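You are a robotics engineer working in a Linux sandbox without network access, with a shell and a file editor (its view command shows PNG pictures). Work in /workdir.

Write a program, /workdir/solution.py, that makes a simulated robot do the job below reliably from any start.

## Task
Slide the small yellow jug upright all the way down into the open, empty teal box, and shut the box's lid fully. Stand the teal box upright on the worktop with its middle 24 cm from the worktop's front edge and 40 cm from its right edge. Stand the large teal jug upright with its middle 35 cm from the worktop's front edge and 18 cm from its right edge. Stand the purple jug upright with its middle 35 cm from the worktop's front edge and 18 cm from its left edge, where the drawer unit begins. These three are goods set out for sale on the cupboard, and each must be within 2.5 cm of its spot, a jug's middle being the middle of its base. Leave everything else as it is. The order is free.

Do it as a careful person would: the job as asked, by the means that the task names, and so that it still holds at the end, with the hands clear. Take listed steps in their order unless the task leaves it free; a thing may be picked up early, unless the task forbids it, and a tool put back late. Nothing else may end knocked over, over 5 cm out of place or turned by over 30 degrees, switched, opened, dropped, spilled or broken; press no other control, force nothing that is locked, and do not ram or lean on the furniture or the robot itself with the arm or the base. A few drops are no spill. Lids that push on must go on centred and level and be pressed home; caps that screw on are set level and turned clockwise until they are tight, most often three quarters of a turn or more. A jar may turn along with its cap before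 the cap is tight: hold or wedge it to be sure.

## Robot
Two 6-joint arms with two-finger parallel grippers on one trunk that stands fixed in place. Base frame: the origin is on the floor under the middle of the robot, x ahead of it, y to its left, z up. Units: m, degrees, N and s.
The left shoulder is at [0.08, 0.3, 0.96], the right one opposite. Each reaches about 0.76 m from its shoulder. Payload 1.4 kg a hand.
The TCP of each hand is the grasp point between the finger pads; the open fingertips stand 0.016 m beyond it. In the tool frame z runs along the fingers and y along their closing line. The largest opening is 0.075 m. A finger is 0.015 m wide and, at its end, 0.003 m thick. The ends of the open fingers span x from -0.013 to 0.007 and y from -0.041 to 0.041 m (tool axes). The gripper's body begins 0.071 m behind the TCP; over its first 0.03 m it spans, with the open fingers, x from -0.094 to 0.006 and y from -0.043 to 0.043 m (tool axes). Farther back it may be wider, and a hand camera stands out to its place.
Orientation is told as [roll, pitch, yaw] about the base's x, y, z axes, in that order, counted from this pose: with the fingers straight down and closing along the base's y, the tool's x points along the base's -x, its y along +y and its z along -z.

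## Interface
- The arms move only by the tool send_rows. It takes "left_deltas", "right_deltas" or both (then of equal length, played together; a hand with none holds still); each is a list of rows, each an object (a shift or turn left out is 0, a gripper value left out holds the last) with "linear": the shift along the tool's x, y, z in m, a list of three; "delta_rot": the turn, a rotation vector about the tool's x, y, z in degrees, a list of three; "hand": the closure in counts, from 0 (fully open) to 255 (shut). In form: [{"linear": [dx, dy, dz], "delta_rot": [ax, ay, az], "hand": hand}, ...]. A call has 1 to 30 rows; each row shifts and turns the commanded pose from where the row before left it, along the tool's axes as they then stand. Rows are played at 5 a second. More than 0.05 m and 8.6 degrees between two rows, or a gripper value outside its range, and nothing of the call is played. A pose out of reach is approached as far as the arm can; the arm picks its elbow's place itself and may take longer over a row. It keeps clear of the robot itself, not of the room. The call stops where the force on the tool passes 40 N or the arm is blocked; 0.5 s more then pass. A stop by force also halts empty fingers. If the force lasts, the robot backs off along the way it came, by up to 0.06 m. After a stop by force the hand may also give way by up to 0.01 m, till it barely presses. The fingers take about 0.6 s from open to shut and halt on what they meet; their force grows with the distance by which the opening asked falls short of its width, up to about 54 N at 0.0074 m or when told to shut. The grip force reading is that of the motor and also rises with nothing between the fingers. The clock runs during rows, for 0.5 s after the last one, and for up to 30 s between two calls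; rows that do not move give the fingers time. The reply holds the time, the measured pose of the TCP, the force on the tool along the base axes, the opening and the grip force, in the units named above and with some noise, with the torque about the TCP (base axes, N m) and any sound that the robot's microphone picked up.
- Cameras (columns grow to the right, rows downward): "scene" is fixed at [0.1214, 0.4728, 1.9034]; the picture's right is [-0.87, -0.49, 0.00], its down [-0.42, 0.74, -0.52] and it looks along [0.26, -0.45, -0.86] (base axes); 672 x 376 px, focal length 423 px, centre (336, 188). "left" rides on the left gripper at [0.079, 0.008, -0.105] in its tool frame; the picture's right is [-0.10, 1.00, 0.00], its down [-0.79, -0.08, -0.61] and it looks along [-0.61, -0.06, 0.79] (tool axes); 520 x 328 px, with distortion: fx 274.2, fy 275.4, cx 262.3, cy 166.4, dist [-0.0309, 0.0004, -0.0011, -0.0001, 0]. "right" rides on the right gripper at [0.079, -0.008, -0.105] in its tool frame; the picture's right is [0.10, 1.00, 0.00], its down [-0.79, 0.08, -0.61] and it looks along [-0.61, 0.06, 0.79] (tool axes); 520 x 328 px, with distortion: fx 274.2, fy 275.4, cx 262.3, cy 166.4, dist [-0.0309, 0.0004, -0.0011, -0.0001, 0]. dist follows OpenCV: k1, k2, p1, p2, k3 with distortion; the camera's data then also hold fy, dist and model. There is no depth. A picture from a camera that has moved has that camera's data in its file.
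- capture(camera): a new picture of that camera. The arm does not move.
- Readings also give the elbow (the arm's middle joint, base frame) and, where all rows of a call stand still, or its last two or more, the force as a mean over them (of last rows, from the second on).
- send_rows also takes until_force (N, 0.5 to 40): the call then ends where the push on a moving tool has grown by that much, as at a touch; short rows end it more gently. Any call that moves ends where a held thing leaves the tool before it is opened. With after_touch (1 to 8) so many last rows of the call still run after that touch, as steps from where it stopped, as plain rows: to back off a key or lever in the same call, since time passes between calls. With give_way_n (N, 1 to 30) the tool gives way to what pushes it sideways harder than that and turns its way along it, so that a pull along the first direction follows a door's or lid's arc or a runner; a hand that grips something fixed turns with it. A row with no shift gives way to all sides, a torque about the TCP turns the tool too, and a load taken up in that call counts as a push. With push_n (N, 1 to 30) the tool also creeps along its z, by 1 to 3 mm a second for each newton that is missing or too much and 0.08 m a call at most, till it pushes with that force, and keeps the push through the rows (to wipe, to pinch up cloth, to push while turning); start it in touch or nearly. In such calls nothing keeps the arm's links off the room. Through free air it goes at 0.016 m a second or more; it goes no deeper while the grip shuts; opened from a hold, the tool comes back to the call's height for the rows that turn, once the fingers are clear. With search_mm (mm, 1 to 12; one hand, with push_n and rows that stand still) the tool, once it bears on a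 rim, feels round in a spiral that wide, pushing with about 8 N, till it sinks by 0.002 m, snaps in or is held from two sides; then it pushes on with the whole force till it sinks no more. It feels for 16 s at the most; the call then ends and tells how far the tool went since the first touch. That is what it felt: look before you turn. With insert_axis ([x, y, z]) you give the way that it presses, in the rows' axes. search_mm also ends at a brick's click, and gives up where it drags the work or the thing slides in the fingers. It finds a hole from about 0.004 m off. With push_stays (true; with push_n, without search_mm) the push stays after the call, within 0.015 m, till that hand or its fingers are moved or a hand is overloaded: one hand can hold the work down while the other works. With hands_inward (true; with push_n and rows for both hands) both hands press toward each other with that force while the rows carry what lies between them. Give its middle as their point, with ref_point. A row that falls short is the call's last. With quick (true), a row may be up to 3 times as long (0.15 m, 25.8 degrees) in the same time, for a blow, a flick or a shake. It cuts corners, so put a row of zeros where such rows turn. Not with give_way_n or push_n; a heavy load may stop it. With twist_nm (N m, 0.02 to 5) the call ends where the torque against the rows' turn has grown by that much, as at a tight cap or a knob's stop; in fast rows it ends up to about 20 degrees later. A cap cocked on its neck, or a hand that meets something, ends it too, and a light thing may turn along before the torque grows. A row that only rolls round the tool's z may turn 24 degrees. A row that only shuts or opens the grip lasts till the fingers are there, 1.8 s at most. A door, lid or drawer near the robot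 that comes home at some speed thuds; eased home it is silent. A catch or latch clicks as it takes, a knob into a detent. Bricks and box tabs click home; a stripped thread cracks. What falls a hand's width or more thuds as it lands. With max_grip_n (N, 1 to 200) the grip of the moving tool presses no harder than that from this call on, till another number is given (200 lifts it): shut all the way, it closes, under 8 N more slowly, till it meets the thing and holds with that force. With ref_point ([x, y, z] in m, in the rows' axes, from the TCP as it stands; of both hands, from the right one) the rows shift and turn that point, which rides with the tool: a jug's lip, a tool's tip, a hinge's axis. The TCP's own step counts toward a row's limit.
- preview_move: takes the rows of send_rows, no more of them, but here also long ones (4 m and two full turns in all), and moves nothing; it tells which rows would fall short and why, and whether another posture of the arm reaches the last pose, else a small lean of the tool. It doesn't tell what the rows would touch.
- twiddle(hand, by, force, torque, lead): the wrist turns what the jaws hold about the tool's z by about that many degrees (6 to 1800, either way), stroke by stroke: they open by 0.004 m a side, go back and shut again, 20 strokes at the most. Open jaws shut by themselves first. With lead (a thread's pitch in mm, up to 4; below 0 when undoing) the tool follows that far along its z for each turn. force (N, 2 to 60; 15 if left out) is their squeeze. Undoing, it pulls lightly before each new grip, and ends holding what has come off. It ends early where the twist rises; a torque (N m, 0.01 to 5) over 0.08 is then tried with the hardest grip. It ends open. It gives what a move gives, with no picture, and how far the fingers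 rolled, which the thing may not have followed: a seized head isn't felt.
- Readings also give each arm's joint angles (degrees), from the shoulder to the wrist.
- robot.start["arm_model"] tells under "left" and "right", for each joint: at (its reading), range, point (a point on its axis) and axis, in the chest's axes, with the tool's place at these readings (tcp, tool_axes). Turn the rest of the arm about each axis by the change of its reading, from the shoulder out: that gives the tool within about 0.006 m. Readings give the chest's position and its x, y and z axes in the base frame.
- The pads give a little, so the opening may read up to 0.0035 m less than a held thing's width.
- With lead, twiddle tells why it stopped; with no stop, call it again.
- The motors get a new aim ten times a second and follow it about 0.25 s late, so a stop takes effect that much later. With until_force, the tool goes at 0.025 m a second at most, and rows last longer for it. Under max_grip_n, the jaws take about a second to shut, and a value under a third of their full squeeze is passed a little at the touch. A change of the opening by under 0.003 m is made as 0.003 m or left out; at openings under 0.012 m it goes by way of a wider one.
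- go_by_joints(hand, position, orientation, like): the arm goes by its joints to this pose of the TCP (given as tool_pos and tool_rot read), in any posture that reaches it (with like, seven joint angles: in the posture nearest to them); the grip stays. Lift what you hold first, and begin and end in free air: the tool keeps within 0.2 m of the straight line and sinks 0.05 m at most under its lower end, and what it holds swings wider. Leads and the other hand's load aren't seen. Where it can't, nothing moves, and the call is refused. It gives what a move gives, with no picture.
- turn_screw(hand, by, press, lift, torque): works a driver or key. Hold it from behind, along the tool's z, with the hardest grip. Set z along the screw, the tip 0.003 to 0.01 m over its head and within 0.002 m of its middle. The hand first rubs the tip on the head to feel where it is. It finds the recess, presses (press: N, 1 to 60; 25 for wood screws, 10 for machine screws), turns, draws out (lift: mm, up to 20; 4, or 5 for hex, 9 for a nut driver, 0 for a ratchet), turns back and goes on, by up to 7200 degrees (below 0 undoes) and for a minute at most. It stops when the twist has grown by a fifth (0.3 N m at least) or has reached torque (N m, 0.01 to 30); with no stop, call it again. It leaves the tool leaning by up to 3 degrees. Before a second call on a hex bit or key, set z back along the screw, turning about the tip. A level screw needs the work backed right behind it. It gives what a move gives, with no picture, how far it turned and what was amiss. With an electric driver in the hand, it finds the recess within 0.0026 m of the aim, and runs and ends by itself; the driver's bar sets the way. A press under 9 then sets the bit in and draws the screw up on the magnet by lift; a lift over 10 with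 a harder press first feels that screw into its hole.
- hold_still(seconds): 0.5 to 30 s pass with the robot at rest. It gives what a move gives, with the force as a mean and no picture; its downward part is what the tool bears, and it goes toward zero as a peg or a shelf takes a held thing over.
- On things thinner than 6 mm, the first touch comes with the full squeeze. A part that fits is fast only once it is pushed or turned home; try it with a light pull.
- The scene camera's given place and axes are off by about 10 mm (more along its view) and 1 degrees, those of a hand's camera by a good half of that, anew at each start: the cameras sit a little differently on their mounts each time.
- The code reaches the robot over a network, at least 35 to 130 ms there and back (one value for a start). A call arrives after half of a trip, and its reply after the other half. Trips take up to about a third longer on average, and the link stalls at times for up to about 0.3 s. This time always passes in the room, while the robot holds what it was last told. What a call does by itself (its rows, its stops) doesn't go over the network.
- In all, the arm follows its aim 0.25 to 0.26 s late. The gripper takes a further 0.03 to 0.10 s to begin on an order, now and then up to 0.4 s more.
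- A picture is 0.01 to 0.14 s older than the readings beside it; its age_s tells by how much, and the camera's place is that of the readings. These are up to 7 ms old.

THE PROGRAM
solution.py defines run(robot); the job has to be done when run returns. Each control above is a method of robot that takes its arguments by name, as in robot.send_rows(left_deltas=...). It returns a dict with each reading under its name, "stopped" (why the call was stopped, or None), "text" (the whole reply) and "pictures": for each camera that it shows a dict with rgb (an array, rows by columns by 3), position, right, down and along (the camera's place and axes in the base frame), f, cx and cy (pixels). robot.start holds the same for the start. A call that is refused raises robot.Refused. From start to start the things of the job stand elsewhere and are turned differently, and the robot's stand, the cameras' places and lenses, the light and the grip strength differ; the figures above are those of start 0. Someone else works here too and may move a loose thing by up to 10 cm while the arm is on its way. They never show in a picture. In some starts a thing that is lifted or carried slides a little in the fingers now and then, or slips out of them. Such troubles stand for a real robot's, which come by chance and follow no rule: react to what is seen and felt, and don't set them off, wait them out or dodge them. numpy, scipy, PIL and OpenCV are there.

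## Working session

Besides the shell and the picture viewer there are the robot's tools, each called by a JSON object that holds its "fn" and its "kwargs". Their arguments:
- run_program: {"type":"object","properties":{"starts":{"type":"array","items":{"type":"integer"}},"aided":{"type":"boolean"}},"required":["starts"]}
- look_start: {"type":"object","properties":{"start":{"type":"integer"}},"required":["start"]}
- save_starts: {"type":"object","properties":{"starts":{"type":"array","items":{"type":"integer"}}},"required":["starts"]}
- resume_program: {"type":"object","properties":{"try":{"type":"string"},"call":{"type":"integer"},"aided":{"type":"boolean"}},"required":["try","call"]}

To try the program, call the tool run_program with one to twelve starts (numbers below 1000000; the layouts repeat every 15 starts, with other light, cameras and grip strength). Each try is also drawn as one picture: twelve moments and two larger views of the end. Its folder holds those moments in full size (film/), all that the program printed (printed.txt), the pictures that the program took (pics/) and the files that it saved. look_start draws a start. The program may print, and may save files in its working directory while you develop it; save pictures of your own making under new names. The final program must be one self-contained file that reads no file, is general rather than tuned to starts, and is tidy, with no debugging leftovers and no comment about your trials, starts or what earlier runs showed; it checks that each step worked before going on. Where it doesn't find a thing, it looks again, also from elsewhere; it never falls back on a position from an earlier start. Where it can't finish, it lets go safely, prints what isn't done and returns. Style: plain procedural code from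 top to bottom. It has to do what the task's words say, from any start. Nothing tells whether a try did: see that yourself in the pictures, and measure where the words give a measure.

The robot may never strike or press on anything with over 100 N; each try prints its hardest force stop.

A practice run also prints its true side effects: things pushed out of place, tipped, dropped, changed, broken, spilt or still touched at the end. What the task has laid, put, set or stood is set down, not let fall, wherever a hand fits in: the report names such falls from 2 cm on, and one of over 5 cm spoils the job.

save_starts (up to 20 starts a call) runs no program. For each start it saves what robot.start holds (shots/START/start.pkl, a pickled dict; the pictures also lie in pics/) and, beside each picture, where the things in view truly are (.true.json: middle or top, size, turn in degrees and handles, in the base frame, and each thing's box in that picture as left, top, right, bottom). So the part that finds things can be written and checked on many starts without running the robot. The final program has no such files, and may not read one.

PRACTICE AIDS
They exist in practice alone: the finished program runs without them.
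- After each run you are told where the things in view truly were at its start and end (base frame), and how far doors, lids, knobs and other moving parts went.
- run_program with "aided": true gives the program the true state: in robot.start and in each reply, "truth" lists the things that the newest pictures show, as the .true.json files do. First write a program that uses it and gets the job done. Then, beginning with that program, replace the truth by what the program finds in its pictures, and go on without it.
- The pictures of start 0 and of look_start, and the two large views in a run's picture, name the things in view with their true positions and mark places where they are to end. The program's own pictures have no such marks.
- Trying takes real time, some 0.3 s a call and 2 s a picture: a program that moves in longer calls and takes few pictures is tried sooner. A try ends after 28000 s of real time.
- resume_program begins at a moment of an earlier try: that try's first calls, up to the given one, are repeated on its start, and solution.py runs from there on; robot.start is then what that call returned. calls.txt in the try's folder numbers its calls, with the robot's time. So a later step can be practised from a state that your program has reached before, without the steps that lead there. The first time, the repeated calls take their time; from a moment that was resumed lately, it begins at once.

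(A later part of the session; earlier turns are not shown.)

```bash
cd /workdir; ls; ls src dev runs; cat src/a_geom.py
```

```text
dev
m0.png
m12.png
m6.png
pics
runs
shots
solution.py
src
start0
tab.py
z.png
dev:
base.py
kin.py
mont.py
off.py
t1.py
t2.py
t3.py
t4.py
t5.py
t6.py
t7.py
t8.py
t9.py
vis0.py

runs:
002_start1
003_start5
004_start10
004_start2

src:
a_geom.py
b_vision.py
"""Pack the yellow jug into its box and set the box and the two larger jugs out on their spots."""
import cv2
import numpy as np

# ---------------------------------------------------------------- sizes (m)
TOP = 0.87                                  # height of the worktop
WORKTOP = (0.573, 0.80)                     # its depth and width, refined from the pictures
JUGS = {"yellow": (0.045, 0.150, 0.032),    # radius of the base, height, radius of the lid
        "purple": (0.051, 0.175, 0.036),
        "teal": (0.057, 0.205, 0.0395)}
BOX_L, BOX_W, BOX_H = 0.0735, 0.0525, 0.19  # half length, half width, height of the walls
HINGE = np.array([0.0, -0.052, 0.193])      # in the box's frame, along its x
LID, FLAP, LID_OPEN = 0.102, 0.019, 134.0
THINGS = ("teal", "purple", "yellow", "box")
SIDE = {"left": 1, "right": -1}
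UP = np.array([0.0, 0.0, 1.0])
DOWN_POSE = np.diag([-1.0, 1.0, -1.0])

# The arm: shoulder offset, upper arm, forearm, wrist link, and the TCP seen from the wrist's centre.
SHOULDER, UPPER, FORE, WRIST = 0.02, 0.264, 0.2523, 0.074
WRIST_TO_TCP = np.array([0.044, 0.0, 0.1668])

# What is estimated from the pictures: the errors of the scene camera's pose, of each arm's joints
# and camera mount, the joints' play in the newest picture, and where the things stand.
PLAY = np.radians([0.25, 0.2, 0.2, 0.3, 0.3, 0.4])
ARM_DOUBT = np.r_[np.radians([0.8, 0.8, 1.0, 2.5, 2.5, 2.5, 0.6, 0.6, 0.6]), 0.006, 0.006, 0.006]
DOUBTS = {"scene": np.r_[np.radians([0.6, 0.6, 0.6]), 0.01, 0.01, 0.012], "left": ARM_DOUBT, "right": ARM_DOUBT,
          "play": PLAY, **{name: np.array([0.1, 0.1, 0.5]) for name in THINGS}}
ENDS = np.cumsum([len(doubt) for doubt in DOUBTS.values()])
SLOT = {name: slice(end - len(DOUBTS[name]), end) for name, end in zip(DOUBTS, ENDS)}

world = {}      # the robot, its newest readings and everything found so far


class Trouble(Exception):
    """A step did not work."""


# ---------------------------------------------------------------- geometry
def turn(vector):
    """Rotation matrix of a rotation vector in radians."""
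    return cv2.Rodrigues(np.asarray(vector, float))[0]


def turn_vector(matrix):
    return cv2.Rodrigues(np.ascontiguousarray(matrix))[0].ravel()


def about(axis, degrees):
    """Rotation matrices about the x, y or z axis (0, 1, 2), for one angle or an array of them."""
    angle = np.radians(degrees)
    i, j = (axis + 1) % 3, (axis + 2) % 3
    matrix = np.zeros(np.shape(angle) + (3, 3))
    matrix[..., axis, axis] = 1
    matrix[..., i, i] = matrix[..., j, j] = np.cos(angle)
    matrix[..., j, i], matrix[..., i, j] = np.sin(angle), -np.sin(angle)
    return matrix


def tool_axes(heading, tilt):
    """Fingers that close level and lean by tilt from straight down toward heading."""
    return about(2, heading) @ about(1, -np.asarray(tilt)) @ DOWN_POSE


def direction(heading):
    return about(2, heading)[..., 0]


def heading_of(vector):
    return np.degrees(np.arctan2(vector[..., 1], vector[..., 0]))


def wrap(degrees):
    return (degrees + 180) % 360 - 180


def ramp(value, zero, one):
    return np.clip((value - zero) / (one - zero), 0, 1)


def on_top(xy, height=0.0):
    return np.array([xy[0], xy[1], TOP + height])


# ---------------------------------------------------------------- the arms
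def joints_for(hand, point, axes):
    """Joint angles (degrees) that put the TCP at these poses, and the least room left to a joint's end."""
    wrist = point - axes @ WRIST_TO_TCP - world["shoulder"][hand]
    swing = heading_of(wrist)
    local = about(2, -swing) @ axes
    pitch = np.arctan2(local[..., 0, 2], -local[..., 2, 2])
    out = np.hypot(wrist[..., 0], wrist[..., 1]) - SHOULDER - WRIST * np.sin(pitch)
    up = wrist[..., 2] + WRIST * np.cos(pitch)
    cosine = (out ** 2 + up ** 2 - UPPER ** 2 - FORE ** 2) / (2 * UPPER * FORE)
    bend = np.arccos(np.clip(cosine, -1, 1))
    lean = np.arctan2(out, up) - np.arctan2(FORE * np.sin(bend), UPPER + FORE * np.cos(bend))
    q = np.degrees(np.stack([np.radians(swing), lean, bend, np.pi - pitch - lean - bend,
                             -np.arcsin(np.clip(local[..., 1, 2], -1, 1)),
                             np.arctan2(local[..., 1, 0], local[..., 1, 1])], -1))
    room = np.minimum(q - [-100, -60, 8, -74, -88, -118], [100, 110, 150, 101.8, 88, 118] - q).min(-1)
    return q, room - 200 * np.maximum(cosine - 1, 0)


def arm_at(hand, q):
    """TCP, tool axes and the corners of the arm (shoulder, elbow, wrist, hand) for these joint angles."""
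    corners = [world["shoulder"][hand] + SHOULDER * direction(q[..., 0])]
    for count, length in ((2, UPPER), (3, FORE), (4, WRIST)):
        link = about(2, q[..., 0]) @ about(1, q[..., 1:count].sum(-1))
        corners.append(corners[-1] + length * link[..., 2])
    axes = link @ about(0, q[..., 4]) @ about(2, q[..., 5])
    return corners[-1] + axes @ WRIST_TO_TCP, axes, np.stack(corners, -2)


def with_joints_off(hand, point, axes, offsets):
    """The pose that results if the joints stand off by these angles (radians)."""
    q = joints_for(hand, point, axes)[0]
    (p0, r0, _), (p1, r1, _) = arm_at(hand, q), arm_at(hand, q + np.degrees(offsets))
    return point + p1 - p0, r1 @ np.swapaxes(r0, -1, -2) @ axes


def read_pose(hand):
    roll, pitch, yaw = world["reading"][hand + "_tool_rot"]
    return np.array(world["reading"][hand + "_tool_pos"]), about(2, yaw) @ about(1, pitch) @ about(0, roll) @ DOWN_POSE


def hand_pose(hand):
    """Where the hand truly is."""
    return with_joints_off(hand, *read_pose(hand), world["x"][SLOT[hand]][:6])


# ---------------------------------------------------------------- shapes of the things
def place_of(name, x=None):
    """Middle of a standing thing's base, and its heading: that of a jug's handle or the box's long side."""
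    state = (world["x"] if x is None else x)[SLOT[name]]
    return on_top(state), np.degrees(state[2])


def jug_radius(name, z):
    radius, height, _ = JUGS[name]
    return radius * np.interp(z / height, [0, 0.32, 0.7, 0.74, 0.79, 0.834], [0.962, 0.962, 0.797, 0.76, 0.68, 0.63])


def handle_line(name, count=16):
    """Points along the middle of a jug's handle, in the jug's frame."""
    radius, height, _ = JUGS[name]
    steps = np.linspace(0, 1, count)
    knots = [0, 0.15, 0.27, 0.57, 1]
    out = np.interp(steps, knots, [0.75 * radius, radius + 0.006, radius + 0.018, radius + 0.026, radius + 0.018])
    return np.stack([out, 0 * out, height * np.interp(steps, knots, [0.872, 0.872, 0.815, 0.62, 0.355])], 1)


def lid_axes(angle):
    """Axes of the box's lid in the box's frame: along the hinge, away from it, and out of its outer face."""
    return about(0, angle)


def lattice(*ranges):
    return np.stack(np.meshgrid(*ranges, indexing="ij"), -1).reshape(-1, len(ranges)).astype(float)


def hulls(name):
    """Point sets, in the thing's frame, whose convex hulls make up its shape."""
    if name == "box":
        lid = lattice([-BOX_L, BOX_L], [0, LID], [0, -0.4 * FLAP]) @ lid_axes(world["lid"]).T + HINGE
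        return [lattice([-BOX_L, BOX_L], [-BOX_W, BOX_W], [0, BOX_H]), lid]
    radius, height, lid = JUGS[name]
    ring = direction(np.arange(0, 360, 30))
    return [np.vstack([ring * radius, ring * radius + 0.3 * height * UP, ring * lid + (height + 0.003) * UP])]


def distance_to(name, points, place=None):
    """Distance of points from a thing's surface."""
    middle, heading = place or place_of(name)
    local = (points - middle) @ about(2, heading)

    def to_block(p, centre, half):
        gap = np.abs(p - centre) - half
        return np.linalg.norm(np.maximum(gap, 0), axis=-1) + np.minimum(gap.max(-1), 0)

    if name == "box":
        on_lid = (local - HINGE) @ lid_axes(world["lid"])
        return np.minimum.reduce([to_block(local, BOX_H / 2 * UP, [BOX_L, BOX_W, BOX_H / 2]),
                                  to_block(on_lid, [0, LID / 2, 0], [BOX_L, LID / 2, 0.001]),
                                  to_block(on_lid, [0, LID, -FLAP / 2], [BOX_L, 0.001, FLAP / 2])])
    radius, height, lid = JUGS[name]
    side = np.hypot(local[..., 0], local[..., 1]) - np.maximum(jug_radius(name, local[..., 2]) + 0.002, lid)
    above = local[..., 2] - height - 0.003
    body = np.hypot(np.maximum(side, 0), np.maximum(above, 0)) + np.minimum(np.maximum(side, above), 0)
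    handle = to_block(local, [radius + 0.006, 0, 0.63 * height], [0.02, 0, 0.25 * height]) - 0.006
    return np.minimum(body, handle)
```

```bash
cd /workdir; cat src/b_vision.py
```

```text
# ---------------------------------------------------------------- pictures
def make_view(camera, picture):
    """A picture with its camera and with maps that tell how much each pixel looks like each material."""
    rgb = picture["rgb"].astype(np.float32)
    pixels = rgb[::4, ::4].reshape(-1, 3)
    level = pixels.mean(1)
    grey = pixels[(level >= np.percentile(level, 45)) & (np.ptp(pixels, axis=1) < 0.3 * level)]
    white = np.median(grey, axis=0) if len(grey) > 50 else np.full(3, np.percentile(level, 70), np.float32)
    image = cv2.GaussianBlur(rgb / white, (0, 0), 0.8)
    red, green, blue = image.transpose(2, 0, 1)
    light = image.mean(2)
    a, b = red - (green + blue) / 2, (green - blue) * 0.866
    hue, strength = np.degrees(np.arctan2(b, a)), np.hypot(a, b) / (light + 0.12)

    def hue_near(centre, width):
        return ramp(np.abs(wrap(hue - centre)), width + 12, width)

    maps = {"yellow": hue_near(46, 14) * ramp(strength, 0.3, 0.6),
            "teal": hue_near(182, 18) * ramp(strength, 0.15, 0.4),
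            "purple": hue_near(-42, 20) * ramp(strength, 0.12, 0.35),
            "card": hue_near(40, 16) * ramp(strength, 0.1, 0.2) * ramp(strength, 0.75, 0.55),
            "dark": ramp(light, 0.5, 0.3), "light": light}
    maps["black"] = maps["dark"] * (1 - np.maximum.reduce([maps[k] for k in ("yellow", "teal", "purple", "card")]))
    left, _, right = np.linalg.svd(np.array([picture["right"], picture["down"], picture["along"]]).T)
    return {"camera": camera, "image": image, "maps": maps, "play": np.zeros(6),
            "given": (np.array(picture["position"], float), left @ right),
            "hands": {hand: read_pose(hand) for hand in SIDE},
            "focus": np.array([picture["f"], picture.get("fy", picture["f"])]),
            "centre": np.array([picture["cx"], picture["cy"]]) - 0.5, "lens": picture.get("dist", np.zeros(5))}


def eye_of(view, x=None):
    """True place and axes of a picture's camera."""
    play = view["play"] if x is None else x[SLOT["play"]]
    error = (world["x"] if x is None else x)[SLOT[view["camera"]]]
    place, axes = view["given"]
    if view["camera"] == "scene":
        return place + error[3:], turn(error[:3]) @ axes
    read_point, read_axes = view["hands"][view["camera"]]
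    point, true_axes = with_joints_off(view["camera"], read_point, read_axes, error[:6] + play)
    return (point + true_axes @ (read_axes.T @ (place - read_point) + error[9:]),
            true_axes @ turn(error[6:9]) @ read_axes.T @ axes)


def project(view, eye, points):
    local = (points - eye[0]) @ eye[1]
    u, v = (np.clip(local[..., i] / np.maximum(local[..., 2], 0.005), -2.5, 2.5) for i in (0, 1))
    k1, k2, p1, p2 = view["lens"][:4]
    r2 = u * u + v * v
    scale = 1 + k1 * r2 + k2 * r2 * r2
    return np.stack([u * scale + 2 * p1 * u * v + p2 * (r2 + 2 * u * u),
                     v * scale + p1 * (r2 + 2 * v * v) + 2 * p2 * u * v], -1) * view["focus"] + view["centre"]


def sample(image, pixels, outside=0.0):
    flat = pixels.astype(np.float32).reshape(-1, pixels.shape[-2], 2)
    parts = [cv2.remap(image, flat[i:i + 30000], None, cv2.INTER_LINEAR, borderValue=outside)
             for i in range(0, len(flat), 30000)]
    return np.concatenate(parts).reshape(pixels.shape[:-1] + image.shape[2:])


def open_sight(view, eye, name=None):
    """1 where neither the robot nor a nearer thing hides the named thing (or the worktop), else 0."""
    clear = np.ones(view["image"].shape[:2], np.float32)
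    for other in world["standing"] - {name}:
        middle, heading = place_of(other)
        if name is None or (name in world["standing"]
                            and np.linalg.norm(middle - eye[0]) < np.linalg.norm(place_of(name)[0] - eye[0])):
            for hull in hulls(other):
                points = hull @ about(2, heading).T + middle
                if ((points - eye[0]) @ eye[1][:, 2]).min() > 0.02:
                    cv2.fillConvexPoly(clear, cv2.convexHull(np.round(project(view, eye, points)).astype(np.int32)), 0)
    if view["camera"] == "scene":
        for hand in SIDE:
            corners = arm_at(hand, joints_for(hand, *view["hands"][hand])[0])[2]
            ends = np.round(project(view, eye, corners)).astype(np.int32)
            width = 0.08 * view["focus"][0] / np.linalg.norm(corners[2] - eye[0])
            cv2.polylines(clear, [ends], False, 0, int(width))
    elif view["camera"] in world["fingers"] and world["reading"][view["camera"] + "_finger_gap"] > 0.073:
        clear *= 1 - world["fingers"][view["camera"]]
    clear[[0, -1]] = clear[:, [0, -1]] = 0
    return cv2.erode(clear, np.ones((3, 3), np.uint8))


# ---------------------------------------------------------------- finding a thing in a picture
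def patches(name, eye):
    """Spots of a thing's coloured surfaces that face an eye given in its frame: (material, points, area of each)."""
    if name != "box":
        height = JUGS[name][1]
        around, z = lattice(np.arcsin(np.linspace(-0.85, 0.85, 7)),
                            np.r_[np.linspace(0.09, 0.79, 11) * height, height - 0.005]).T
        points = direction(heading_of(eye) + np.degrees(around)) * jug_radius(name, z)[:, None] + z[:, None] * UP
        return [(name, points, 1.0)]
    across, along = np.linspace(-0.045, 0.045, 6), np.linspace(-0.065, 0.065, 7)
    lid = lid_axes(world["lid"])
    on_lid = lattice(along, across + 0.051, [0]) @ lid.T + HINGE
    faces = [("teal", on_lid, lid[:, 2], 3.5), ("card", on_lid, -lid[:, 2], 3.5),
             ("teal", np.vstack([lattice(along, [BOX_W], [0.012]),
                                 lattice([-0.062], [BOX_W], np.linspace(0.03, 0.18, 8))]), np.array([0, 1, 0]), 3)]
    if world["lid"] > 60:
        faces.append(("card", lattice(along, across, [BOX_H]), UP, 3.5))
    for end in (1, -1):
        points = lattice([end * BOX_L], across, np.linspace(0.008, 0.18, 11))
        printed = (np.abs(points[:, 1]) < 0.04) & (np.abs(points[:, 2] - 0.068) < 0.042)
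        faces.append(("teal", points[~printed], np.array([end, 0, 0]), 3))
    seen = [(material, points, area * normal @ (eye - points[0]) / np.linalg.norm(eye - points[0]))
            for material, points, normal, area in faces]
    return [face for face in seen if face[2] > 0.1]


def match_scores(view, eye, name, middles, heading, clear):
    """How well the picture's colours fit the thing at each of these places, from -1 to 1."""
    axes = about(2, heading)
    total, weight = np.zeros(len(middles)), 1e-6
    sights = heading_of(eye[0] - middles) // 12
    for sight in np.unique(sights):
        group = sights == sight
        faces = patches(name, (eye[0] - middles[group].mean(0)) @ axes)
        weight = sum(len(points) * area for _, points, area in faces) + 1e-6
        for material, points, area in faces:
            own = view["maps"][material]
            vote = (own - 0.7 * (1 - own) * (1 - view["maps"]["black"])) * clear
            pixels = project(view, eye, middles[group, None] + points @ axes.T)
            total[group] += area * sample(vote, pixels).sum(1) / weight
    return total


def outline(name, eye):
    """Edges of a thing as seen from an eye given in its frame: points, tangents, outward ways, inner material."""
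    edges = []

    def add(points, tangent, outward, material):
        edges.append((points, np.broadcast_to(tangent, points.shape), np.broadcast_to(outward, points.shape),
                      np.full(len(points), material, "U6")))

    if name == "box":
        along, across = np.linspace(-0.064, 0.064, 12), np.linspace(-0.044, 0.044, 10)
        x_axis, y_axis, _ = np.eye(3)
        for end in (1, -1):
            if end * eye[0] > BOX_L + 0.12 * np.linalg.norm(eye):
                add(lattice([end * BOX_L], across, [0]), y_axis, -UP, "teal")
                if world["lid"] > 60:
                    add(lattice([end * BOX_L], across, [BOX_H - 0.0014]), y_axis, UP, "teal")
                heights = np.linspace(0.012, 0.178, 12)
                add(lattice([end * BOX_L], [-BOX_W + 0.0015], heights), UP, -y_axis, "teal")
                if eye[1] < BOX_W or end > 0:
                    add(lattice([end * BOX_L], [BOX_W], heights), UP, y_axis, "teal")
        if eye[1] > BOX_W + 0.12 * np.linalg.norm(eye):
            add(lattice(along, [BOX_W], [0]), x_axis, -UP, "teal")
        if world["lid"] > 60 and eye[2] > BOX_H + 0.15 * np.linalg.norm(eye):
            add(lattice(along, [BOX_W - 0.002], [BOX_H]), x_axis, y_axis, "card")
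            for end in (1, -1):
                add(lattice([end * (BOX_L - 0.002)], across, [BOX_H]), y_axis, end * x_axis, "card")
        lid = lid_axes(world["lid"])
        facing = lid[:, 2] @ (eye - HINGE) / np.linalg.norm(eye - HINGE)
        if abs(facing) > 0.2:
            for end in (1, -1):
                add(lattice([end * BOX_L], across[::2] + 0.05, [0]) @ lid.T + HINGE, lid[:, 1], end * x_axis,
                    "teal" if facing > 0 else "card")
            if facing > 0 and eye[1] < -BOX_W:
                add(lattice(along, [0], [0]) + HINGE, x_axis, -lid[:, 1], "teal")
    else:
        radius, height, lid = JUGS[name]
        away, toward = np.hypot(eye[0], eye[1]), heading_of(eye)
        z = np.linspace(0.1, 0.81, 20) * height
        r, slope = jug_radius(name, z), (jug_radius(name, z + 0.003) - jug_radius(name, z - 0.003)) / 0.006
        cosine = (r + slope * (eye[2] - z)) / away
        z, r, slope, cosine = (values[np.abs(cosine) < 0.85] for values in (z, r, slope, cosine))
        for side in (1, -1):
            out = direction(toward + side * np.degrees(np.arccos(cosine)))
            add(out * r[:, None] + z[:, None] * UP, UP + out * slope[:, None], out, name)
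            out = direction(toward + side * np.degrees(np.arccos(min(lid / away, 1))))
            add(out * (lid + 0.0003) + np.outer(height - np.array([0.009, 0.005, 0.001]), UP), UP, out, name)
        near = direction(toward + np.linspace(-55, 55, 12))
        rim = -near if eye[2] > height + 0.003 else near
        for out, r, z, way, material in ((near, 0.97 * radius, 0, -1, "dark"),
                                         (near, 0.9 * lid, 0.834 * height, 1, name),
                                         (near, lid, height - 0.0127, -1, name),
                                         (rim, lid - 0.0005, height + 0.0028, 1, name)):
            add(out * r + z * UP, np.cross(UP, out), way * UP, material)
    return [np.concatenate(column) for column in zip(*edges)] if edges else None


def find_edges(view, eye, edges, middle, axes, reach, clear):
    """For each point of an outline: the edge nearby in the picture, its normal, if it is found, if it is in sight."""
    points, tangents, outward, materials = edges
    points = points @ axes.T + middle
    pixels = project(view, eye, points)
    normals = (project(view, eye, points + 1e-3 * tangents @ axes.T) - pixels)[:, ::-1] * [1, -1]
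    normals /= np.linalg.norm(normals, axis=1, keepdims=True) + 1e-9
    normals *= np.sign(np.sum(normals * (project(view, eye, points + 1e-3 * outward @ axes.T) - pixels), 1))[:, None]
    steps = np.arange(-reach - 3, reach + 3.1, 0.5)
    probes = pixels[:, None] + steps[:, None] * normals[:, None]
    colours = sample(view["image"], probes)
    change = np.linalg.norm(colours[:, 7:-5] - colours[:, 5:-7], axis=2)
    inside = np.zeros(probes.shape[:2])
    for material in set(materials):
        inside[materials == material] = sample(view["maps"][material], probes[materials == material])
    free = sample(clear, probes)
    fits = np.clip(inside[:, 2:-10] - inside[:, 11:-1], 0, 1) * (1 - sample(view["maps"]["black"], probes)[:, 12:])
    score = change * fits * free[:, 3:-9] * free[:, 9:-3] * np.exp(-0.5 * (steps[6:-6] / reach) ** 2)
    rows, best = np.arange(len(points)), np.clip(score.argmax(1), 1, score.shape[1] - 2)
    for _ in range(2):
        best += (change[rows, best + 1] > change[rows, best]) * 1 - (change[rows, best - 1] > change[rows, best])
        best = np.clip(best, 1, score.shape[1] - 2)
    before, peak, after = (change[rows, best + k] for k in (-1, 0, 1))
    offset = steps[6:-6][best] + 0.5 * np.clip(0.5 * (before - after) / np.minimum(before - 2 * peak + after, -1e-6), -1, 1)
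    return pixels + offset[:, None] * normals, normals, score.max(1) > 0.035, free[:, len(steps) // 2] > 0.5


def fit_pose(view, eye, name, middle, axes, doubt, clear, reaches):
    """Fit a thing's pose to its edges. doubt: how far each turn and shift may stray. None if it doesn't fit."""
    change = np.zeros(6)
    for reach in reaches:
        now = middle + change[3:], turn(change[:3]) @ axes
        edges = outline(name, (eye[0] - now[0]) @ now[1])
        if edges is None:
            return None
        found, normals, valid, in_sight = find_edges(view, eye, edges, *now, reach, clear)

        def misses(c):
            return np.sum((project(view, eye, edges[0] @ (turn(c[:3]) @ axes).T + middle + c[3:]) - found) * normals, 1)

        for _ in range(3):
            miss = misses(change)
            slopes = np.stack([misses(change + d) - miss for d in 1e-5 * np.eye(6)], 1) / 1e-5
            weights = valid / ((reach / 4) ** 2 + miss ** 2)
            normal = slopes.T @ (slopes * weights[:, None]) + np.diag(doubt ** -2.0)
            change = change - np.linalg.solve(normal, slopes.T @ (weights * miss) + change / doubt ** 2)
    pixel = np.linalg.norm(middle + 0.1 * UP - eye[0]) / view["focus"][0]
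    good = valid & (np.abs(misses(change)) < max(1.2, 0.0012 / pixel))
    if good.sum() < max(22, 0.42 * in_sight.sum()):
        return None
    return {"middle": middle + change[3:], "axes": turn(change[:3]) @ axes, "points": edges[0][good],
            "found": found[good], "normals": normals[good], "noise": max(1.2, 0.002 / pixel),
            "share": good.sum() / max(in_sight.sum(), 1), "spread": np.sqrt(np.diag(np.linalg.inv(normal)))}


def camera_doubt(view):
    """How uncertain the direction of a picture's camera still is, in radians."""
    x = world["x"].copy()
    x[SLOT["play"]] = 0
    axes, used = eye_of(view, x)[1], np.arange(len(x))[SLOT[view["camera"]]]
    slopes = np.stack([turn_vector(eye_of(view, x + 1e-4 * np.eye(len(x))[i])[1] @ axes.T) for i in used], 1) / 1e-4
    return np.sqrt(np.trace(slopes @ world["cover"][np.ix_(used, used)] @ slopes.T)) + 0.006


def locate(view, name, shaky):
    """Search a picture for a standing thing round its last known place and fit it."""
    eye, (middle, heading) = eye_of(view), place_of(name)
    clear = open_sight(view, eye, name)
    sway = shaky * np.linalg.norm(middle - eye[0])
    heights = np.linspace(-1.2, 1.2, 5) * sway if sway > 0.012 else [0]
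    span = np.arange(-0.13, 0.131, 0.01)
    middles = middle + lattice(span, span, heights)
    liking = 0.02 * np.linalg.norm(middles - middle, axis=1) / 0.1
    headings = heading + np.array([0, -14, 14, -28, 28]) if name == "box" else np.zeros(1)
    scores = np.array([match_scores(view, eye, name, middles, h, clear) - liking - 0.001 * abs(h - headings[0])
                       for h in headings])
    row, column = np.unravel_index(scores.argmax(), scores.shape)
    if scores[row, column] < 0.12:
        return None
    first = np.clip(0.016 * view["focus"][0] / np.linalg.norm(middle + 0.1 * UP - eye[0]), 5, 24)
    doubt = np.array([shaky, shaky, 0.25 if name == "box" else 1e-4, 0.02, 0.02, sway + 0.002])
    fit = fit_pose(view, eye, name, middles[column], about(2, headings[row]), doubt, clear,
                   (int(first), int(0.6 * first) + 1, 4, 3, 3))
    if fit:
        fit["score"] = scores[row, column]
    return fit


# ---------------------------------------------------------------- the estimate
def forget(cover, name, doubt):
    cover[SLOT[name], :] = cover[:, SLOT[name]] = 0
    cover[SLOT[name], SLOT[name]] = np.diag(np.square(doubt))


def set_place(name, middle, heading, doubt=0.01):
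    """Note that a thing now stands about here."""
    world["x"][SLOT[name]] = middle[0], middle[1], np.radians(heading)
    forget(world["cover"], name, [doubt, doubt, 10 * doubt])
    world["standing"].add(name)


def refined(misses, names, x0, cover):
    """The estimate, and its covariance, that best explains a measurement."""
    used = np.concatenate([np.arange(len(x0))[SLOT[name]] for name in names])
    x, known = x0.copy(), np.linalg.inv(cover)
    for _ in range(4):
        miss = misses(x)
        slopes = np.zeros((len(miss), len(x)))
        for i in used:
            slopes[:, i] = (misses(x + 1e-5 * np.eye(len(x))[i]) - miss) / 1e-5
        normal = slopes.T @ slopes + known
        x = x - np.linalg.solve(normal, slopes.T @ miss + known @ (x - x0))
    return x, np.linalg.inv(normal)


def learn(view, fits):
    """Improve the estimate by the things fitted in a picture. Returns those that agree with the rest."""
    def edge_misses(x, eye, name):
        fit, (middle, heading) = fits[name], place_of(name, x)
        axes = about(2, heading) if name == "box" else np.eye(3)
        return np.sum((project(view, eye, fit["points"] @ axes.T + middle) - fit["found"]) * fit["normals"], 1) / fit["noise"]

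    def misses(x):
        eye = eye_of(view, x)
        return np.concatenate([edge_misses(x, eye, name) for name in fits])

    x0, cover = world["x"].copy(), world["cover"].copy()
    x0[SLOT["play"]] = 0
    forget(cover, "play", PLAY)
    for name in world["standing"]:
        cover[SLOT[name], SLOT[name]] += np.diag([0.0003, 0.0003, 0.003]) ** 2
    while fits:
        names = [view["camera"], "play", *fits]
        loose = cover.copy()
        for name in fits:
            forget(loose, name, DOUBTS[name])
        x, spread = refined(misses, names, x0, loose)
        errors = {name: np.sqrt(np.mean(edge_misses(x, eye_of(view, x), name) ** 2)) for name in fits}
        worst = max(errors, key=errors.get)
        if errors[worst] > 1.0 or (x - x0) @ np.linalg.solve(loose, x - x0) > 60:
            del fits[worst]
            continue
        for name in fits:
            shift = (x - x0)[SLOT[name]]
            allowed = (spread + cover)[SLOT[name], SLOT[name]] + np.diag([0.001, 0.001, 0.01]) ** 2
            if shift @ np.linalg.solve(allowed, shift) > 20:
                forget(cover, name, DOUBTS[name])
                x0[SLOT[name]] = x[SLOT[name]]
        world["x"], world["cover"] = refined(misses, names, x0, cover)
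        view["play"] = world["x"][SLOT["play"]].copy()
        break
    return fits


def take(camera):
    return make_view(camera, world["robot"].capture(camera=camera)["pictures"][camera])


def study(view, names=THINGS):
    """Find the standing things in a picture and learn from them."""
    shaky = camera_doubt(view)
    fits = {name: locate(view, name, shaky) for name in names if name in world["standing"]}
    view["fits"] = learn(view, {name: fit for name, fit in fits.items() if fit})
    return view


def spot_things(views):
    """First places of the things not yet known, by their colours in all these pictures together."""
    xs, ys = np.arange(0.28, 1.0, 0.0125), np.arange(-0.7, 0.55, 0.0125)
    middles = lattice(xs, ys, [TOP])
    for name in THINGS:
        if name in world["standing"]:
            continue
        total = 0
        for view in views:
            eye = eye_of(view)
            clear = open_sight(view, eye, name)
            if name == "box" and "teal" in world["standing"]:
                clear = np.minimum(clear, open_sight(view, eye, None))
            score = match_scores(view, eye, name, middles, 0, clear).reshape(len(xs), len(ys))
            size = 3 if view["camera"] == "scene" else 7
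            total = total + cv2.dilate(score, np.ones((size, size), np.uint8)) + 0.2 * score
        for other in world["standing"]:
            total[np.linalg.norm(middles - place_of(other)[0], axis=1).reshape(total.shape) < 0.08] = 0
        if total.max() > 0.45:
            set_place(name, middles[total.argmax()], 0 if name == "box" else 180, 0.04)


def learn_fingers(hand, views):
    """The open fingers are what stays dark in all pictures of a hand; their tips tell how its camera sits."""
    light = np.max([view["maps"]["light"] for view in views], axis=0)
    view, tips, found = views[-1], np.array([[0.0055, -0.0395, 0.016], [0.0055, 0.0395, 0.016]]), []
    labels = cv2.connectedComponents(cv2.morphologyEx((light < 0.58).astype(np.uint8), cv2.MORPH_OPEN, np.ones((3, 3))))[1]
    fingers = np.isin(labels, [k for k in np.unique(labels[-1]) if k and np.sum(labels == k) > 4000])

    def tip_pixels(x):
        point, axes = with_joints_off(hand, *view["hands"][hand], x[SLOT[hand]][:6] + x[SLOT["play"]])
        return project(view, eye_of(view, x), point + tips @ axes.T)

    for u, v in np.round(tip_pixels(world["x"])).astype(int):
        rows, columns = np.nonzero(fingers[v - 45:v + 45, u - 45:u + 45])
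        if len(rows) == 0 or rows.min() == 0:
            return False
        found.append([columns[rows <= rows.min() + 2].mean() + u - 45, rows.min() - 0.5 + v - 45])
    world["fingers"][hand] = cv2.dilate(fingers.astype(np.float32), np.ones((5, 5), np.uint8))
    world["x"], world["cover"] = refined(lambda x: (tip_pixels(x) - found).ravel() / 0.7, [hand], world["x"], world["cover"])
    return True


def find_handle(name, views):
    """Turn the estimate of a jug's handle to where the pictures show it; returns how clearly they do."""
    headings = np.arange(-180, 180, 3.0)
    middle, line = place_of(name)[0], handle_line(name)[1:]
    points = middle + line @ np.swapaxes(about(2, headings), 1, 2)
    total = np.zeros(len(headings))
    for view in views:
        eye = eye_of(view)
        clear = open_sight(view, eye, name)
        body = np.zeros_like(clear)
        hull = project(view, eye, hulls(name)[0] + middle)
        cv2.fillConvexPoly(body, cv2.convexHull(np.round(hull).astype(np.int32)), 1)
        pixels = project(view, eye, points)
        beside = 0.011 * np.cross(UP, (middle - eye[0]) / np.linalg.norm((middle - eye[0])[:2]))
        light = view["maps"]["light"]
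        flanks = np.minimum(*(sample(light, project(view, eye, points + side * beside)) for side in (1, -1)))
        darker = ramp(1 - sample(light, pixels) / (flanks + 1e-3), 0.05, 0.35)
        coloured = sample(view["maps"][name], pixels)
        in_front = np.sum((points - middle)[..., :2] * (eye[0] - points)[..., :2], -1) > 0
        vote = np.where(sample(body, pixels) > 0.5, in_front * (1.5 * darker - 0.5),
                        np.maximum(coloured, darker) * 1.6 - 1 + sample(view["maps"]["black"], pixels) * (1 - darker))
        total += np.mean(vote * sample(clear, pixels), 1) * (0.6 if view["camera"] == "scene" else 1)
    total = total + 0.5 * (np.roll(total, 1) + np.roll(total, -1))
    best = headings[total.argmax()]
    world["x"][SLOT[name]][2] = np.radians(best)
    return total.max() - total[np.abs(wrap(headings - best)) > 35].max()


def find_worktop(views):
    """Front, right and left edge of the worktop: where its bright top gives way to something darker."""
    xs, ys = np.arange(0.15, 1.15, 0.002), np.arange(-0.8, 0.7, 0.002)
    points = lattice(xs, ys, [TOP]).reshape(len(xs), len(ys), 3)
    maps = []
    for view in views:
        eye = eye_of(view)
        pixels = project(view, eye, points)
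        usable = view["clear"] * (1 - np.maximum.reduce([view["maps"][k] for k in ("yellow", "teal", "purple")]))
        maps.append((np.log(sample(view["maps"]["light"], pixels) + 0.15), sample(usable, pixels) > 0.9))

    def steps(axis, low, high):
        """Mean rise in brightness along an axis, between two bounds on the other axis."""
        band = (ys > low) & (ys < high) if axis == 0 else (xs > low) & (xs < high)
        total, count = 0, 0
        for light, usable in maps:
            light, usable = (m[:, band] if axis == 0 else m[band].T for m in (light, usable))
            both = np.roll(usable, 3, 0) & np.roll(usable, -3, 0)
            rise = sum(np.roll(light, -k, 0) - np.roll(light, k, 0) for k in (1, 2, 3)) / 3
            total, count = total + np.sum(np.clip(rise, -0.4, 0.4) * both, 1), count + both.sum(1)
        return total / (count + 15)

    def pair(values, rise, size):
        wide = cv2.dilate(-rise[None], np.ones((1, 9), np.uint8))[0]
        shift = round(size / 0.002)
        first = np.argmax(rise[:-shift] + wide[shift:])
        second = first + shift - 6 + np.argmin(rise[first + shift - 6:first + shift + 7])
        return values[first], values[second], rise[first], -rise[second]

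    places = np.array([place_of(name)[0] for name in world["standing"]])
    front, back, front_step, _ = pair(xs, steps(0, places[:, 1].min(), places[:, 1].max()), WORKTOP[0])
    right, left, right_step, left_step = pair(ys, steps(1, front + 0.02, back - 0.02), WORKTOP[1])
    world["edges"] = {"front": front, "back": back, "right": right, "left": left}
    return front_step, right_step, left_step


def begin(robot):
    start = robot.start
    chest = np.array(start["chest position"])
    world.update(robot=robot, reading=start, x=np.zeros(ENDS[-1]), standing=set(), lid=LID_OPEN, fingers={},
                 cover=np.diag(np.concatenate(list(DOUBTS.values())) ** 2),
                 shoulder={hand: chest + start["arm_model"][hand]["point"][0] * np.array([1, 1, 0]) for hand in SIDE})
```

```bash
cd /workdir; cat dev/base.py; cat dev/off.py; cat dev/t7.py; cat dev/t9.py
```

```text
import numpy as np, pickle, cv2
from scipy.spatial.transform import Rotation as Rot
np.set_printoptions(precision=4,suppress=True,linewidth=200)
R0=np.diag([-1.,1,-1])
def rv(v): return cv2.Rodrigues(np.asarray(v,float))[0]
def Rz(d): return rv(np.array([0,0,np.radians(d)]))
def Ry(d): return rv(np.array([0,np.radians(d),0]))
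def Rx(d): return rv(np.array([np.radians(d),0,0]))
def tool(az,tilt,roll=0): return Rz(az)@Ry(-tilt)@R0@Rz(roll)
def rpy2R(r): return Rz(r[2])@Ry(r[1])@Rx(r[0])@R0
def logR(R): return np.degrees(Rot.from_matrix(R).as_rotvec())
J=[0,1,3,4,5,6]
def model(st,h):
    m=st['arm_model'][h];c=np.array(st['chest position'])
    A=np.array(m['tool_axes']).T; u,_,vt=np.linalg.svd(A)
    ax=np.array(m['axis'])[J]; ax/=np.linalg.norm(ax,axis=1)[:,None]
    return dict(at=np.array(m['at'])[J],rng=np.array(m['range'])[J],pt=np.array(m['point'])[J]+c,ax=ax,p=np.array(m['tcp'])+c,R=u@vt)
def fk(m,q):
    R=np.eye(3);t=np.zeros(3);P=[];A=[]
    for i in range(6):
        P.append(R@m['pt'][i]+t);A.append(R@m['ax'][i])
        Ri=rv(m['ax'][i]*np.radians(q[i]-m['at'][i]))
        t=t+R@(m['pt'][i]-Ri@m['pt'][i]);R=R@Ri
    return R@m['p']+t,R@m['R'],np.array(P),np.array(A)
def ik(m,p,R,q0=None):
    q=np.array(m['at'] if q0 is None else q0,float)
    for it in range(60):
        pp,RR,P,A=fk(m,q)
        e=np.r_[p-pp,0.2*np.radians(logR(R@RR.T))]
        if np.linalg.norm(e)<1e-4: break
        Jm=np.vstack([np.cross(A,pp-P).T,0.2*A.T])
        d=np.degrees(np.linalg.solve(Jm.T@Jm+1e-4*np.eye(6),Jm.T@e))
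        d*=min(1,20/np.abs(d).max())
        q=np.clip(q+d,m['rng'][:,0]+1,m['rng'][:,1]-1); q[2]=max(q[2],20)
    return q,np.linalg.norm(e)
class S: pass
def init(robot,st=None):
    S.robot=robot;S.last=robot.start;S.log=[]
    S.m={h:model(robot.start,h) for h in ('left','right')}
def pose(h): return np.array(S.last[h+'_tool_pos']),rpy2R(S.last[h+'_tool_rot'])
def joints(h): return np.array(S.last[h+'_joint angles'])[J]
def rep(h,c=None,C=None,tag=''):
    p,R=pose(h)
    if c is None: c,C=p,R
    extra=[k+': '+str(v) for k,v in S.last.items() if ' ' in k and 'joint angles' not in k and 'chest' not in k and 'joints allow' not in k]
    print(tag,h[0],'t',S.last['time'],'p',p,'err',((p-c)*1000).round(1),logR(R@C.T).round(1),'F',S.last[h+'_contact_force'],'gap',S.last[h+'_finger_gap'],S.last[h+'_gripper_force'],S.last['stopped'] or '',*extra)
def send(h,poses,hand=None,wait=0,**kw):
    c,C=pose(h);rows=[]
    for p,R in poses:
        row={'linear':(C.T@(p-c)).tolist(),'delta_rot':logR(C.T@R).tolist()}
        if hand is not None: row['hand']=hand
        rows.append(row);c,C=p,R
    rows+=[{'linear':[0,0,0]}]*wait
    for k in range(0,len(rows),30):
        S.last=S.robot.send_rows(**{h+'_deltas':rows[k:k+30]},**kw)
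        if S.last['stopped']: break
    rep(h,c,C)
    return S.last
def line(c,C,p,R,step,astep):
    w=logR(C.T@R);n=int(max(1,np.ceil(np.linalg.norm(p-c)/step),np.ceil(np.linalg.norm(w)/astep)))
    return [(c+(p-c)*i/n,C@rv(np.radians(w*i/n))) for i in range(1,n+1)]
def move(h,p=None,R=None,step=0.03,astep=7,**kw):
    c,C=pose(h)
    p=c if p is None else np.array(p,float);R=C if R is None else R
    poses=line(c,C,p,R,step,astep);q=joints(h);ok=True
    for a,A in poses:
        q,e=ik(S.m[h],a,A,q); ok&=e<1e-3
    if e>1e-3: print('UNREACHABLE',p,e);return
    if not ok:
        print('joint path');q0=joints(h);n=len(poses)+2
        poses=[fk(S.m[h],q0+(q-q0)*i/n)[:2] for i in range(1,n+1)]
    return send(h,poses,**kw)
def snap(cam,tag=''):
    r=S.robot.capture(camera=cam)
    S.log.append((tag,cam,r,{k:v for k,v in S.last.items() if k not in('pictures','text')}))
    return r
def dump(): pickle.dump(S.log,open('log.pkl','wb'))
def thing(r,name):
    for o in r['truth']:
        if o['name']==name: return o
import pickle,json,time,sys
import numpy as np, cv2
np.set_printoptions(precision=4,suppress=True,linewidth=200)
import os
D=os.path.dirname(os.path.abspath(__file__))+'/../'
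for f in ('a_geom.py','b_vision.py'): exec(compile(open(D+'src/'+f).read(),f,'exec'))
from vis0 import truth_objs,FRONT,MID
class Fake: pass
def start(s):
    r=Fake();r.start=pickle.load(open(D+f'shots/{s%15}/start.pkl','rb'));begin(r)
    return truth_objs(json.load(open(D+f'shots/{s%15}/pics/000_scene.true.json'))['things'])
def errs(objs):
    return ' '.join(f"{n[0]}:{((place_of(n)[0]-objs[n][0])[:2]*1000).round(1)}"+(f"{wrap(place_of(n)[1]-objs[n][1]):.1f}" if n=='box' else '') for n in THINGS if n in world['standing'] and n in objs)
def drawv(view,s=2):
    im=cv2.resize((np.clip(view['image'][:,:,::-1]*0.62,0,1)**0.8*255).astype(np.uint8),None,fx=s,fy=s,interpolation=cv2.INTER_CUBIC)
    eye=eye_of(view)
    for n in world['standing']:
        m,h=place_of(n);A=about(2,h);e=outline(n,(eye[0]-m)@A)
        if e is None: continue
        P=e[0] if n=='box' else np.vstack([e[0],handle_line(n)])
        for p in project(view,eye,P@A.T+m): cv2.circle(im,tuple(np.round((p+0.5)*s-0.5).astype(int).tolist()),1,(0,0,255),-1)
    for n,f in view.get('fits',{}).items():
        for p in f['found']: cv2.circle(im,tuple(np.round((p+0.5)*s-0.5).astype(int).tolist()),1,(0,255,0),-1)
    return im if view['camera']=='scene' else im[::-1,::-1].copy()
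def mont(ims,cols,out=D+'z.png'):
    H=max(i.shape[0] for i in ims);W=max(i.shape[1] for i in ims)
    ims=[cv2.copyMakeBorder(i,0,H-i.shape[0],0,W-i.shape[1],0) for i in ims]
    while len(ims)%cols: ims.append(np.zeros_like(ims[0]))
    cv2.imwrite(out,np.vstack([np.hstack(ims[i:i+cols]) for i in range(0,len(ims),cols)]))
from off import *
for run in ('004_start2','004_start10'):
    s=int(run.split('start')[1]);objs=start(s)
    log=pickle.load(open(f'../runs/{run}/log.pkl','rb'))
    def V(i):
        tag,cam,r,last=log[i];world['reading']=last;return make_view(cam,r['pictures'][cam])
    world['reading']=log[8][3];p,R=read_pose('right');q=joints_for('right',p,R);print(q,log[8][3]['right_joint angles'],arm_at('right',q[0])[0]-p,turn_vector(arm_at('right',q[0])[1]@R.T))
    t=time.time()
    L=[V(1),V(19),V(20)];Rr=[V(3),V(5),V(6)];sc=V(4)
    print(learn_fingers('left',L),learn_fingers('right',Rr),world['x'][SLOT['left']][9:]*1000,world['x'][SLOT['right']][9:]*1000)
    spot_things([sc,L[0],Rr[0]]);print(errs(objs),time.time()-t)
    vs=[]
    for i in [4,1,3,19,5,20,6,7,21,8,9,22,23,10,24,12,26,27,13,36]:
        t=time.time();v=study(V(i));v['clear']=open_sight(v,eye_of(v));vs.append(v)
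        print(i,v['camera'],{k[0]:(len(f['points']),round(f['share'].item(),2)) for k,f in v['fits'].items()},errs(objs),round(time.time()-t,2))
        if len(vs) in (3,7,20):
            print('   handles',[(n,round(find_handle(n,vs),2),wrap(place_of(n)[1]-objs[n][1])) for n in JUGS])
            print('   top',np.round(find_worktop(vs),2),np.array(list(world['edges'].values()))-[FRONT[s],FRONT[s]+.57,MID[s]-.4,MID[s]+.4])
    for h in SIDE: print(np.degrees(world['x'][SLOT[h]][:9]).round(1),world['x'][SLOT[h]][9:]*1000)
from off import *
sets=pickle.load(open('/tmp/sets.pkl','rb'))
def design(h,p,R,terms):
    q=joints_for(h,p,R)[0];p0,R0,cs=arm_at(h,q);Jq=np.zeros((6,6))
    for j in range(6):
        p1,R1,_=arm_at(h,q+1e-3*np.eye(6)[j]);Jq[:,j]=np.r_[turn_vector(R1@R0.T) if 0 else np.array([(R1@R0.T)[2,1],(R1@R0.T)[0,2],(R1@R0.T)[1,0]]),p1-p0]/np.radians(1e-3)
    Z=np.zeros((3,3));I=np.eye(3);cols=[(Jq,[0.04]*6),(np.vstack([R,Z]),[0.01]*3)]
    if 'tool' in terms: cols.append((np.vstack([Z,R]),[0.005]*3))
    if 'base' in terms: cols.append((np.vstack([Z,I]),[0.005]*3))
    if 'tilt' in terms: cols.append((np.vstack([I,np.cross(I,p-world['shoulder'][h]).T])[:,:2],[0.01]*2))
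    if 'len' in terms: cols.append((np.vstack([Z,np.diff(cs,axis=0).T]),[0.02]*3))
    if 'gain' in terms: cols.append((Jq*np.radians(q-[0,-20,90,60,0,0]),[0.02]*6))
    if 'sag' in terms:
        piv=[cs[0],cs[0],cs[1],cs[2],cs[3],cs[3]]
        masses=[((cs[0]+cs[1])/2,1.2,1),((cs[1]+cs[2])/2,0.9,2),(cs[3],0.5,3),(p-R@[0.04,0,0.11],0.7,5)]
        tq=np.array([sum(Jq[:3,j]@np.cross(c-piv[j],[0,0,-9.8*w]) for c,w,l in masses if l>=j) for j in range(6)])
        cols.append(((Jq*tq)[:,1:5],[0.005,0.005,0.02,0.02]))
    return np.hstack([c[0] for c in cols]),np.concatenate([c[1] for c in cols]),Jq
for terms in ([],['tool'],['base'],['tilt'],['len'],['gain'],['sag'],['tool','base'],['tool','sag'],['tool','gain'],['tool','base','tilt','len','sag']):
  print(terms);tot=0
  for s,h,D_,sh in sets:
    world['shoulder']=sh;Ms=[];ys=[];Ws=[]
    for p,R,y,cov,i,rms in D_:
        M,pr,Jq=design(h,p,R,terms);W=np.linalg.inv(np.linalg.cholesky(cov+Jq@Jq.T*np.radians(0.15)**2+np.diag([0]*3+[0.0005**2]*3)))
        Ms.append(M);ys.append(y);Ws.append(W)
    A=np.vstack([W@M for W,M in zip(Ws,Ms)]);b=np.concatenate([W@y for W,y in zip(Ws,ys)])
    H=A.T@A+np.diag(pr**-2.);x=np.linalg.solve(H,A.T@b);res=np.array([y-M@x for y,M in zip(ys,Ms)])
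    ev=np.sum((b-A@x)**2)+np.sum((x/pr)**2)+np.linalg.slogdet(H*np.outer(pr,pr))[1];tot+=ev
    print('  ',s,h[0],len(D_),round(ev),np.degrees(res[:,:3].std(0)).round(2),(res[:,3:].std(0)*1000).round(1),np.degrees(x[:6]).round(1),(x[9:]*1000).round(1))
  print('  total',round(tot))
```

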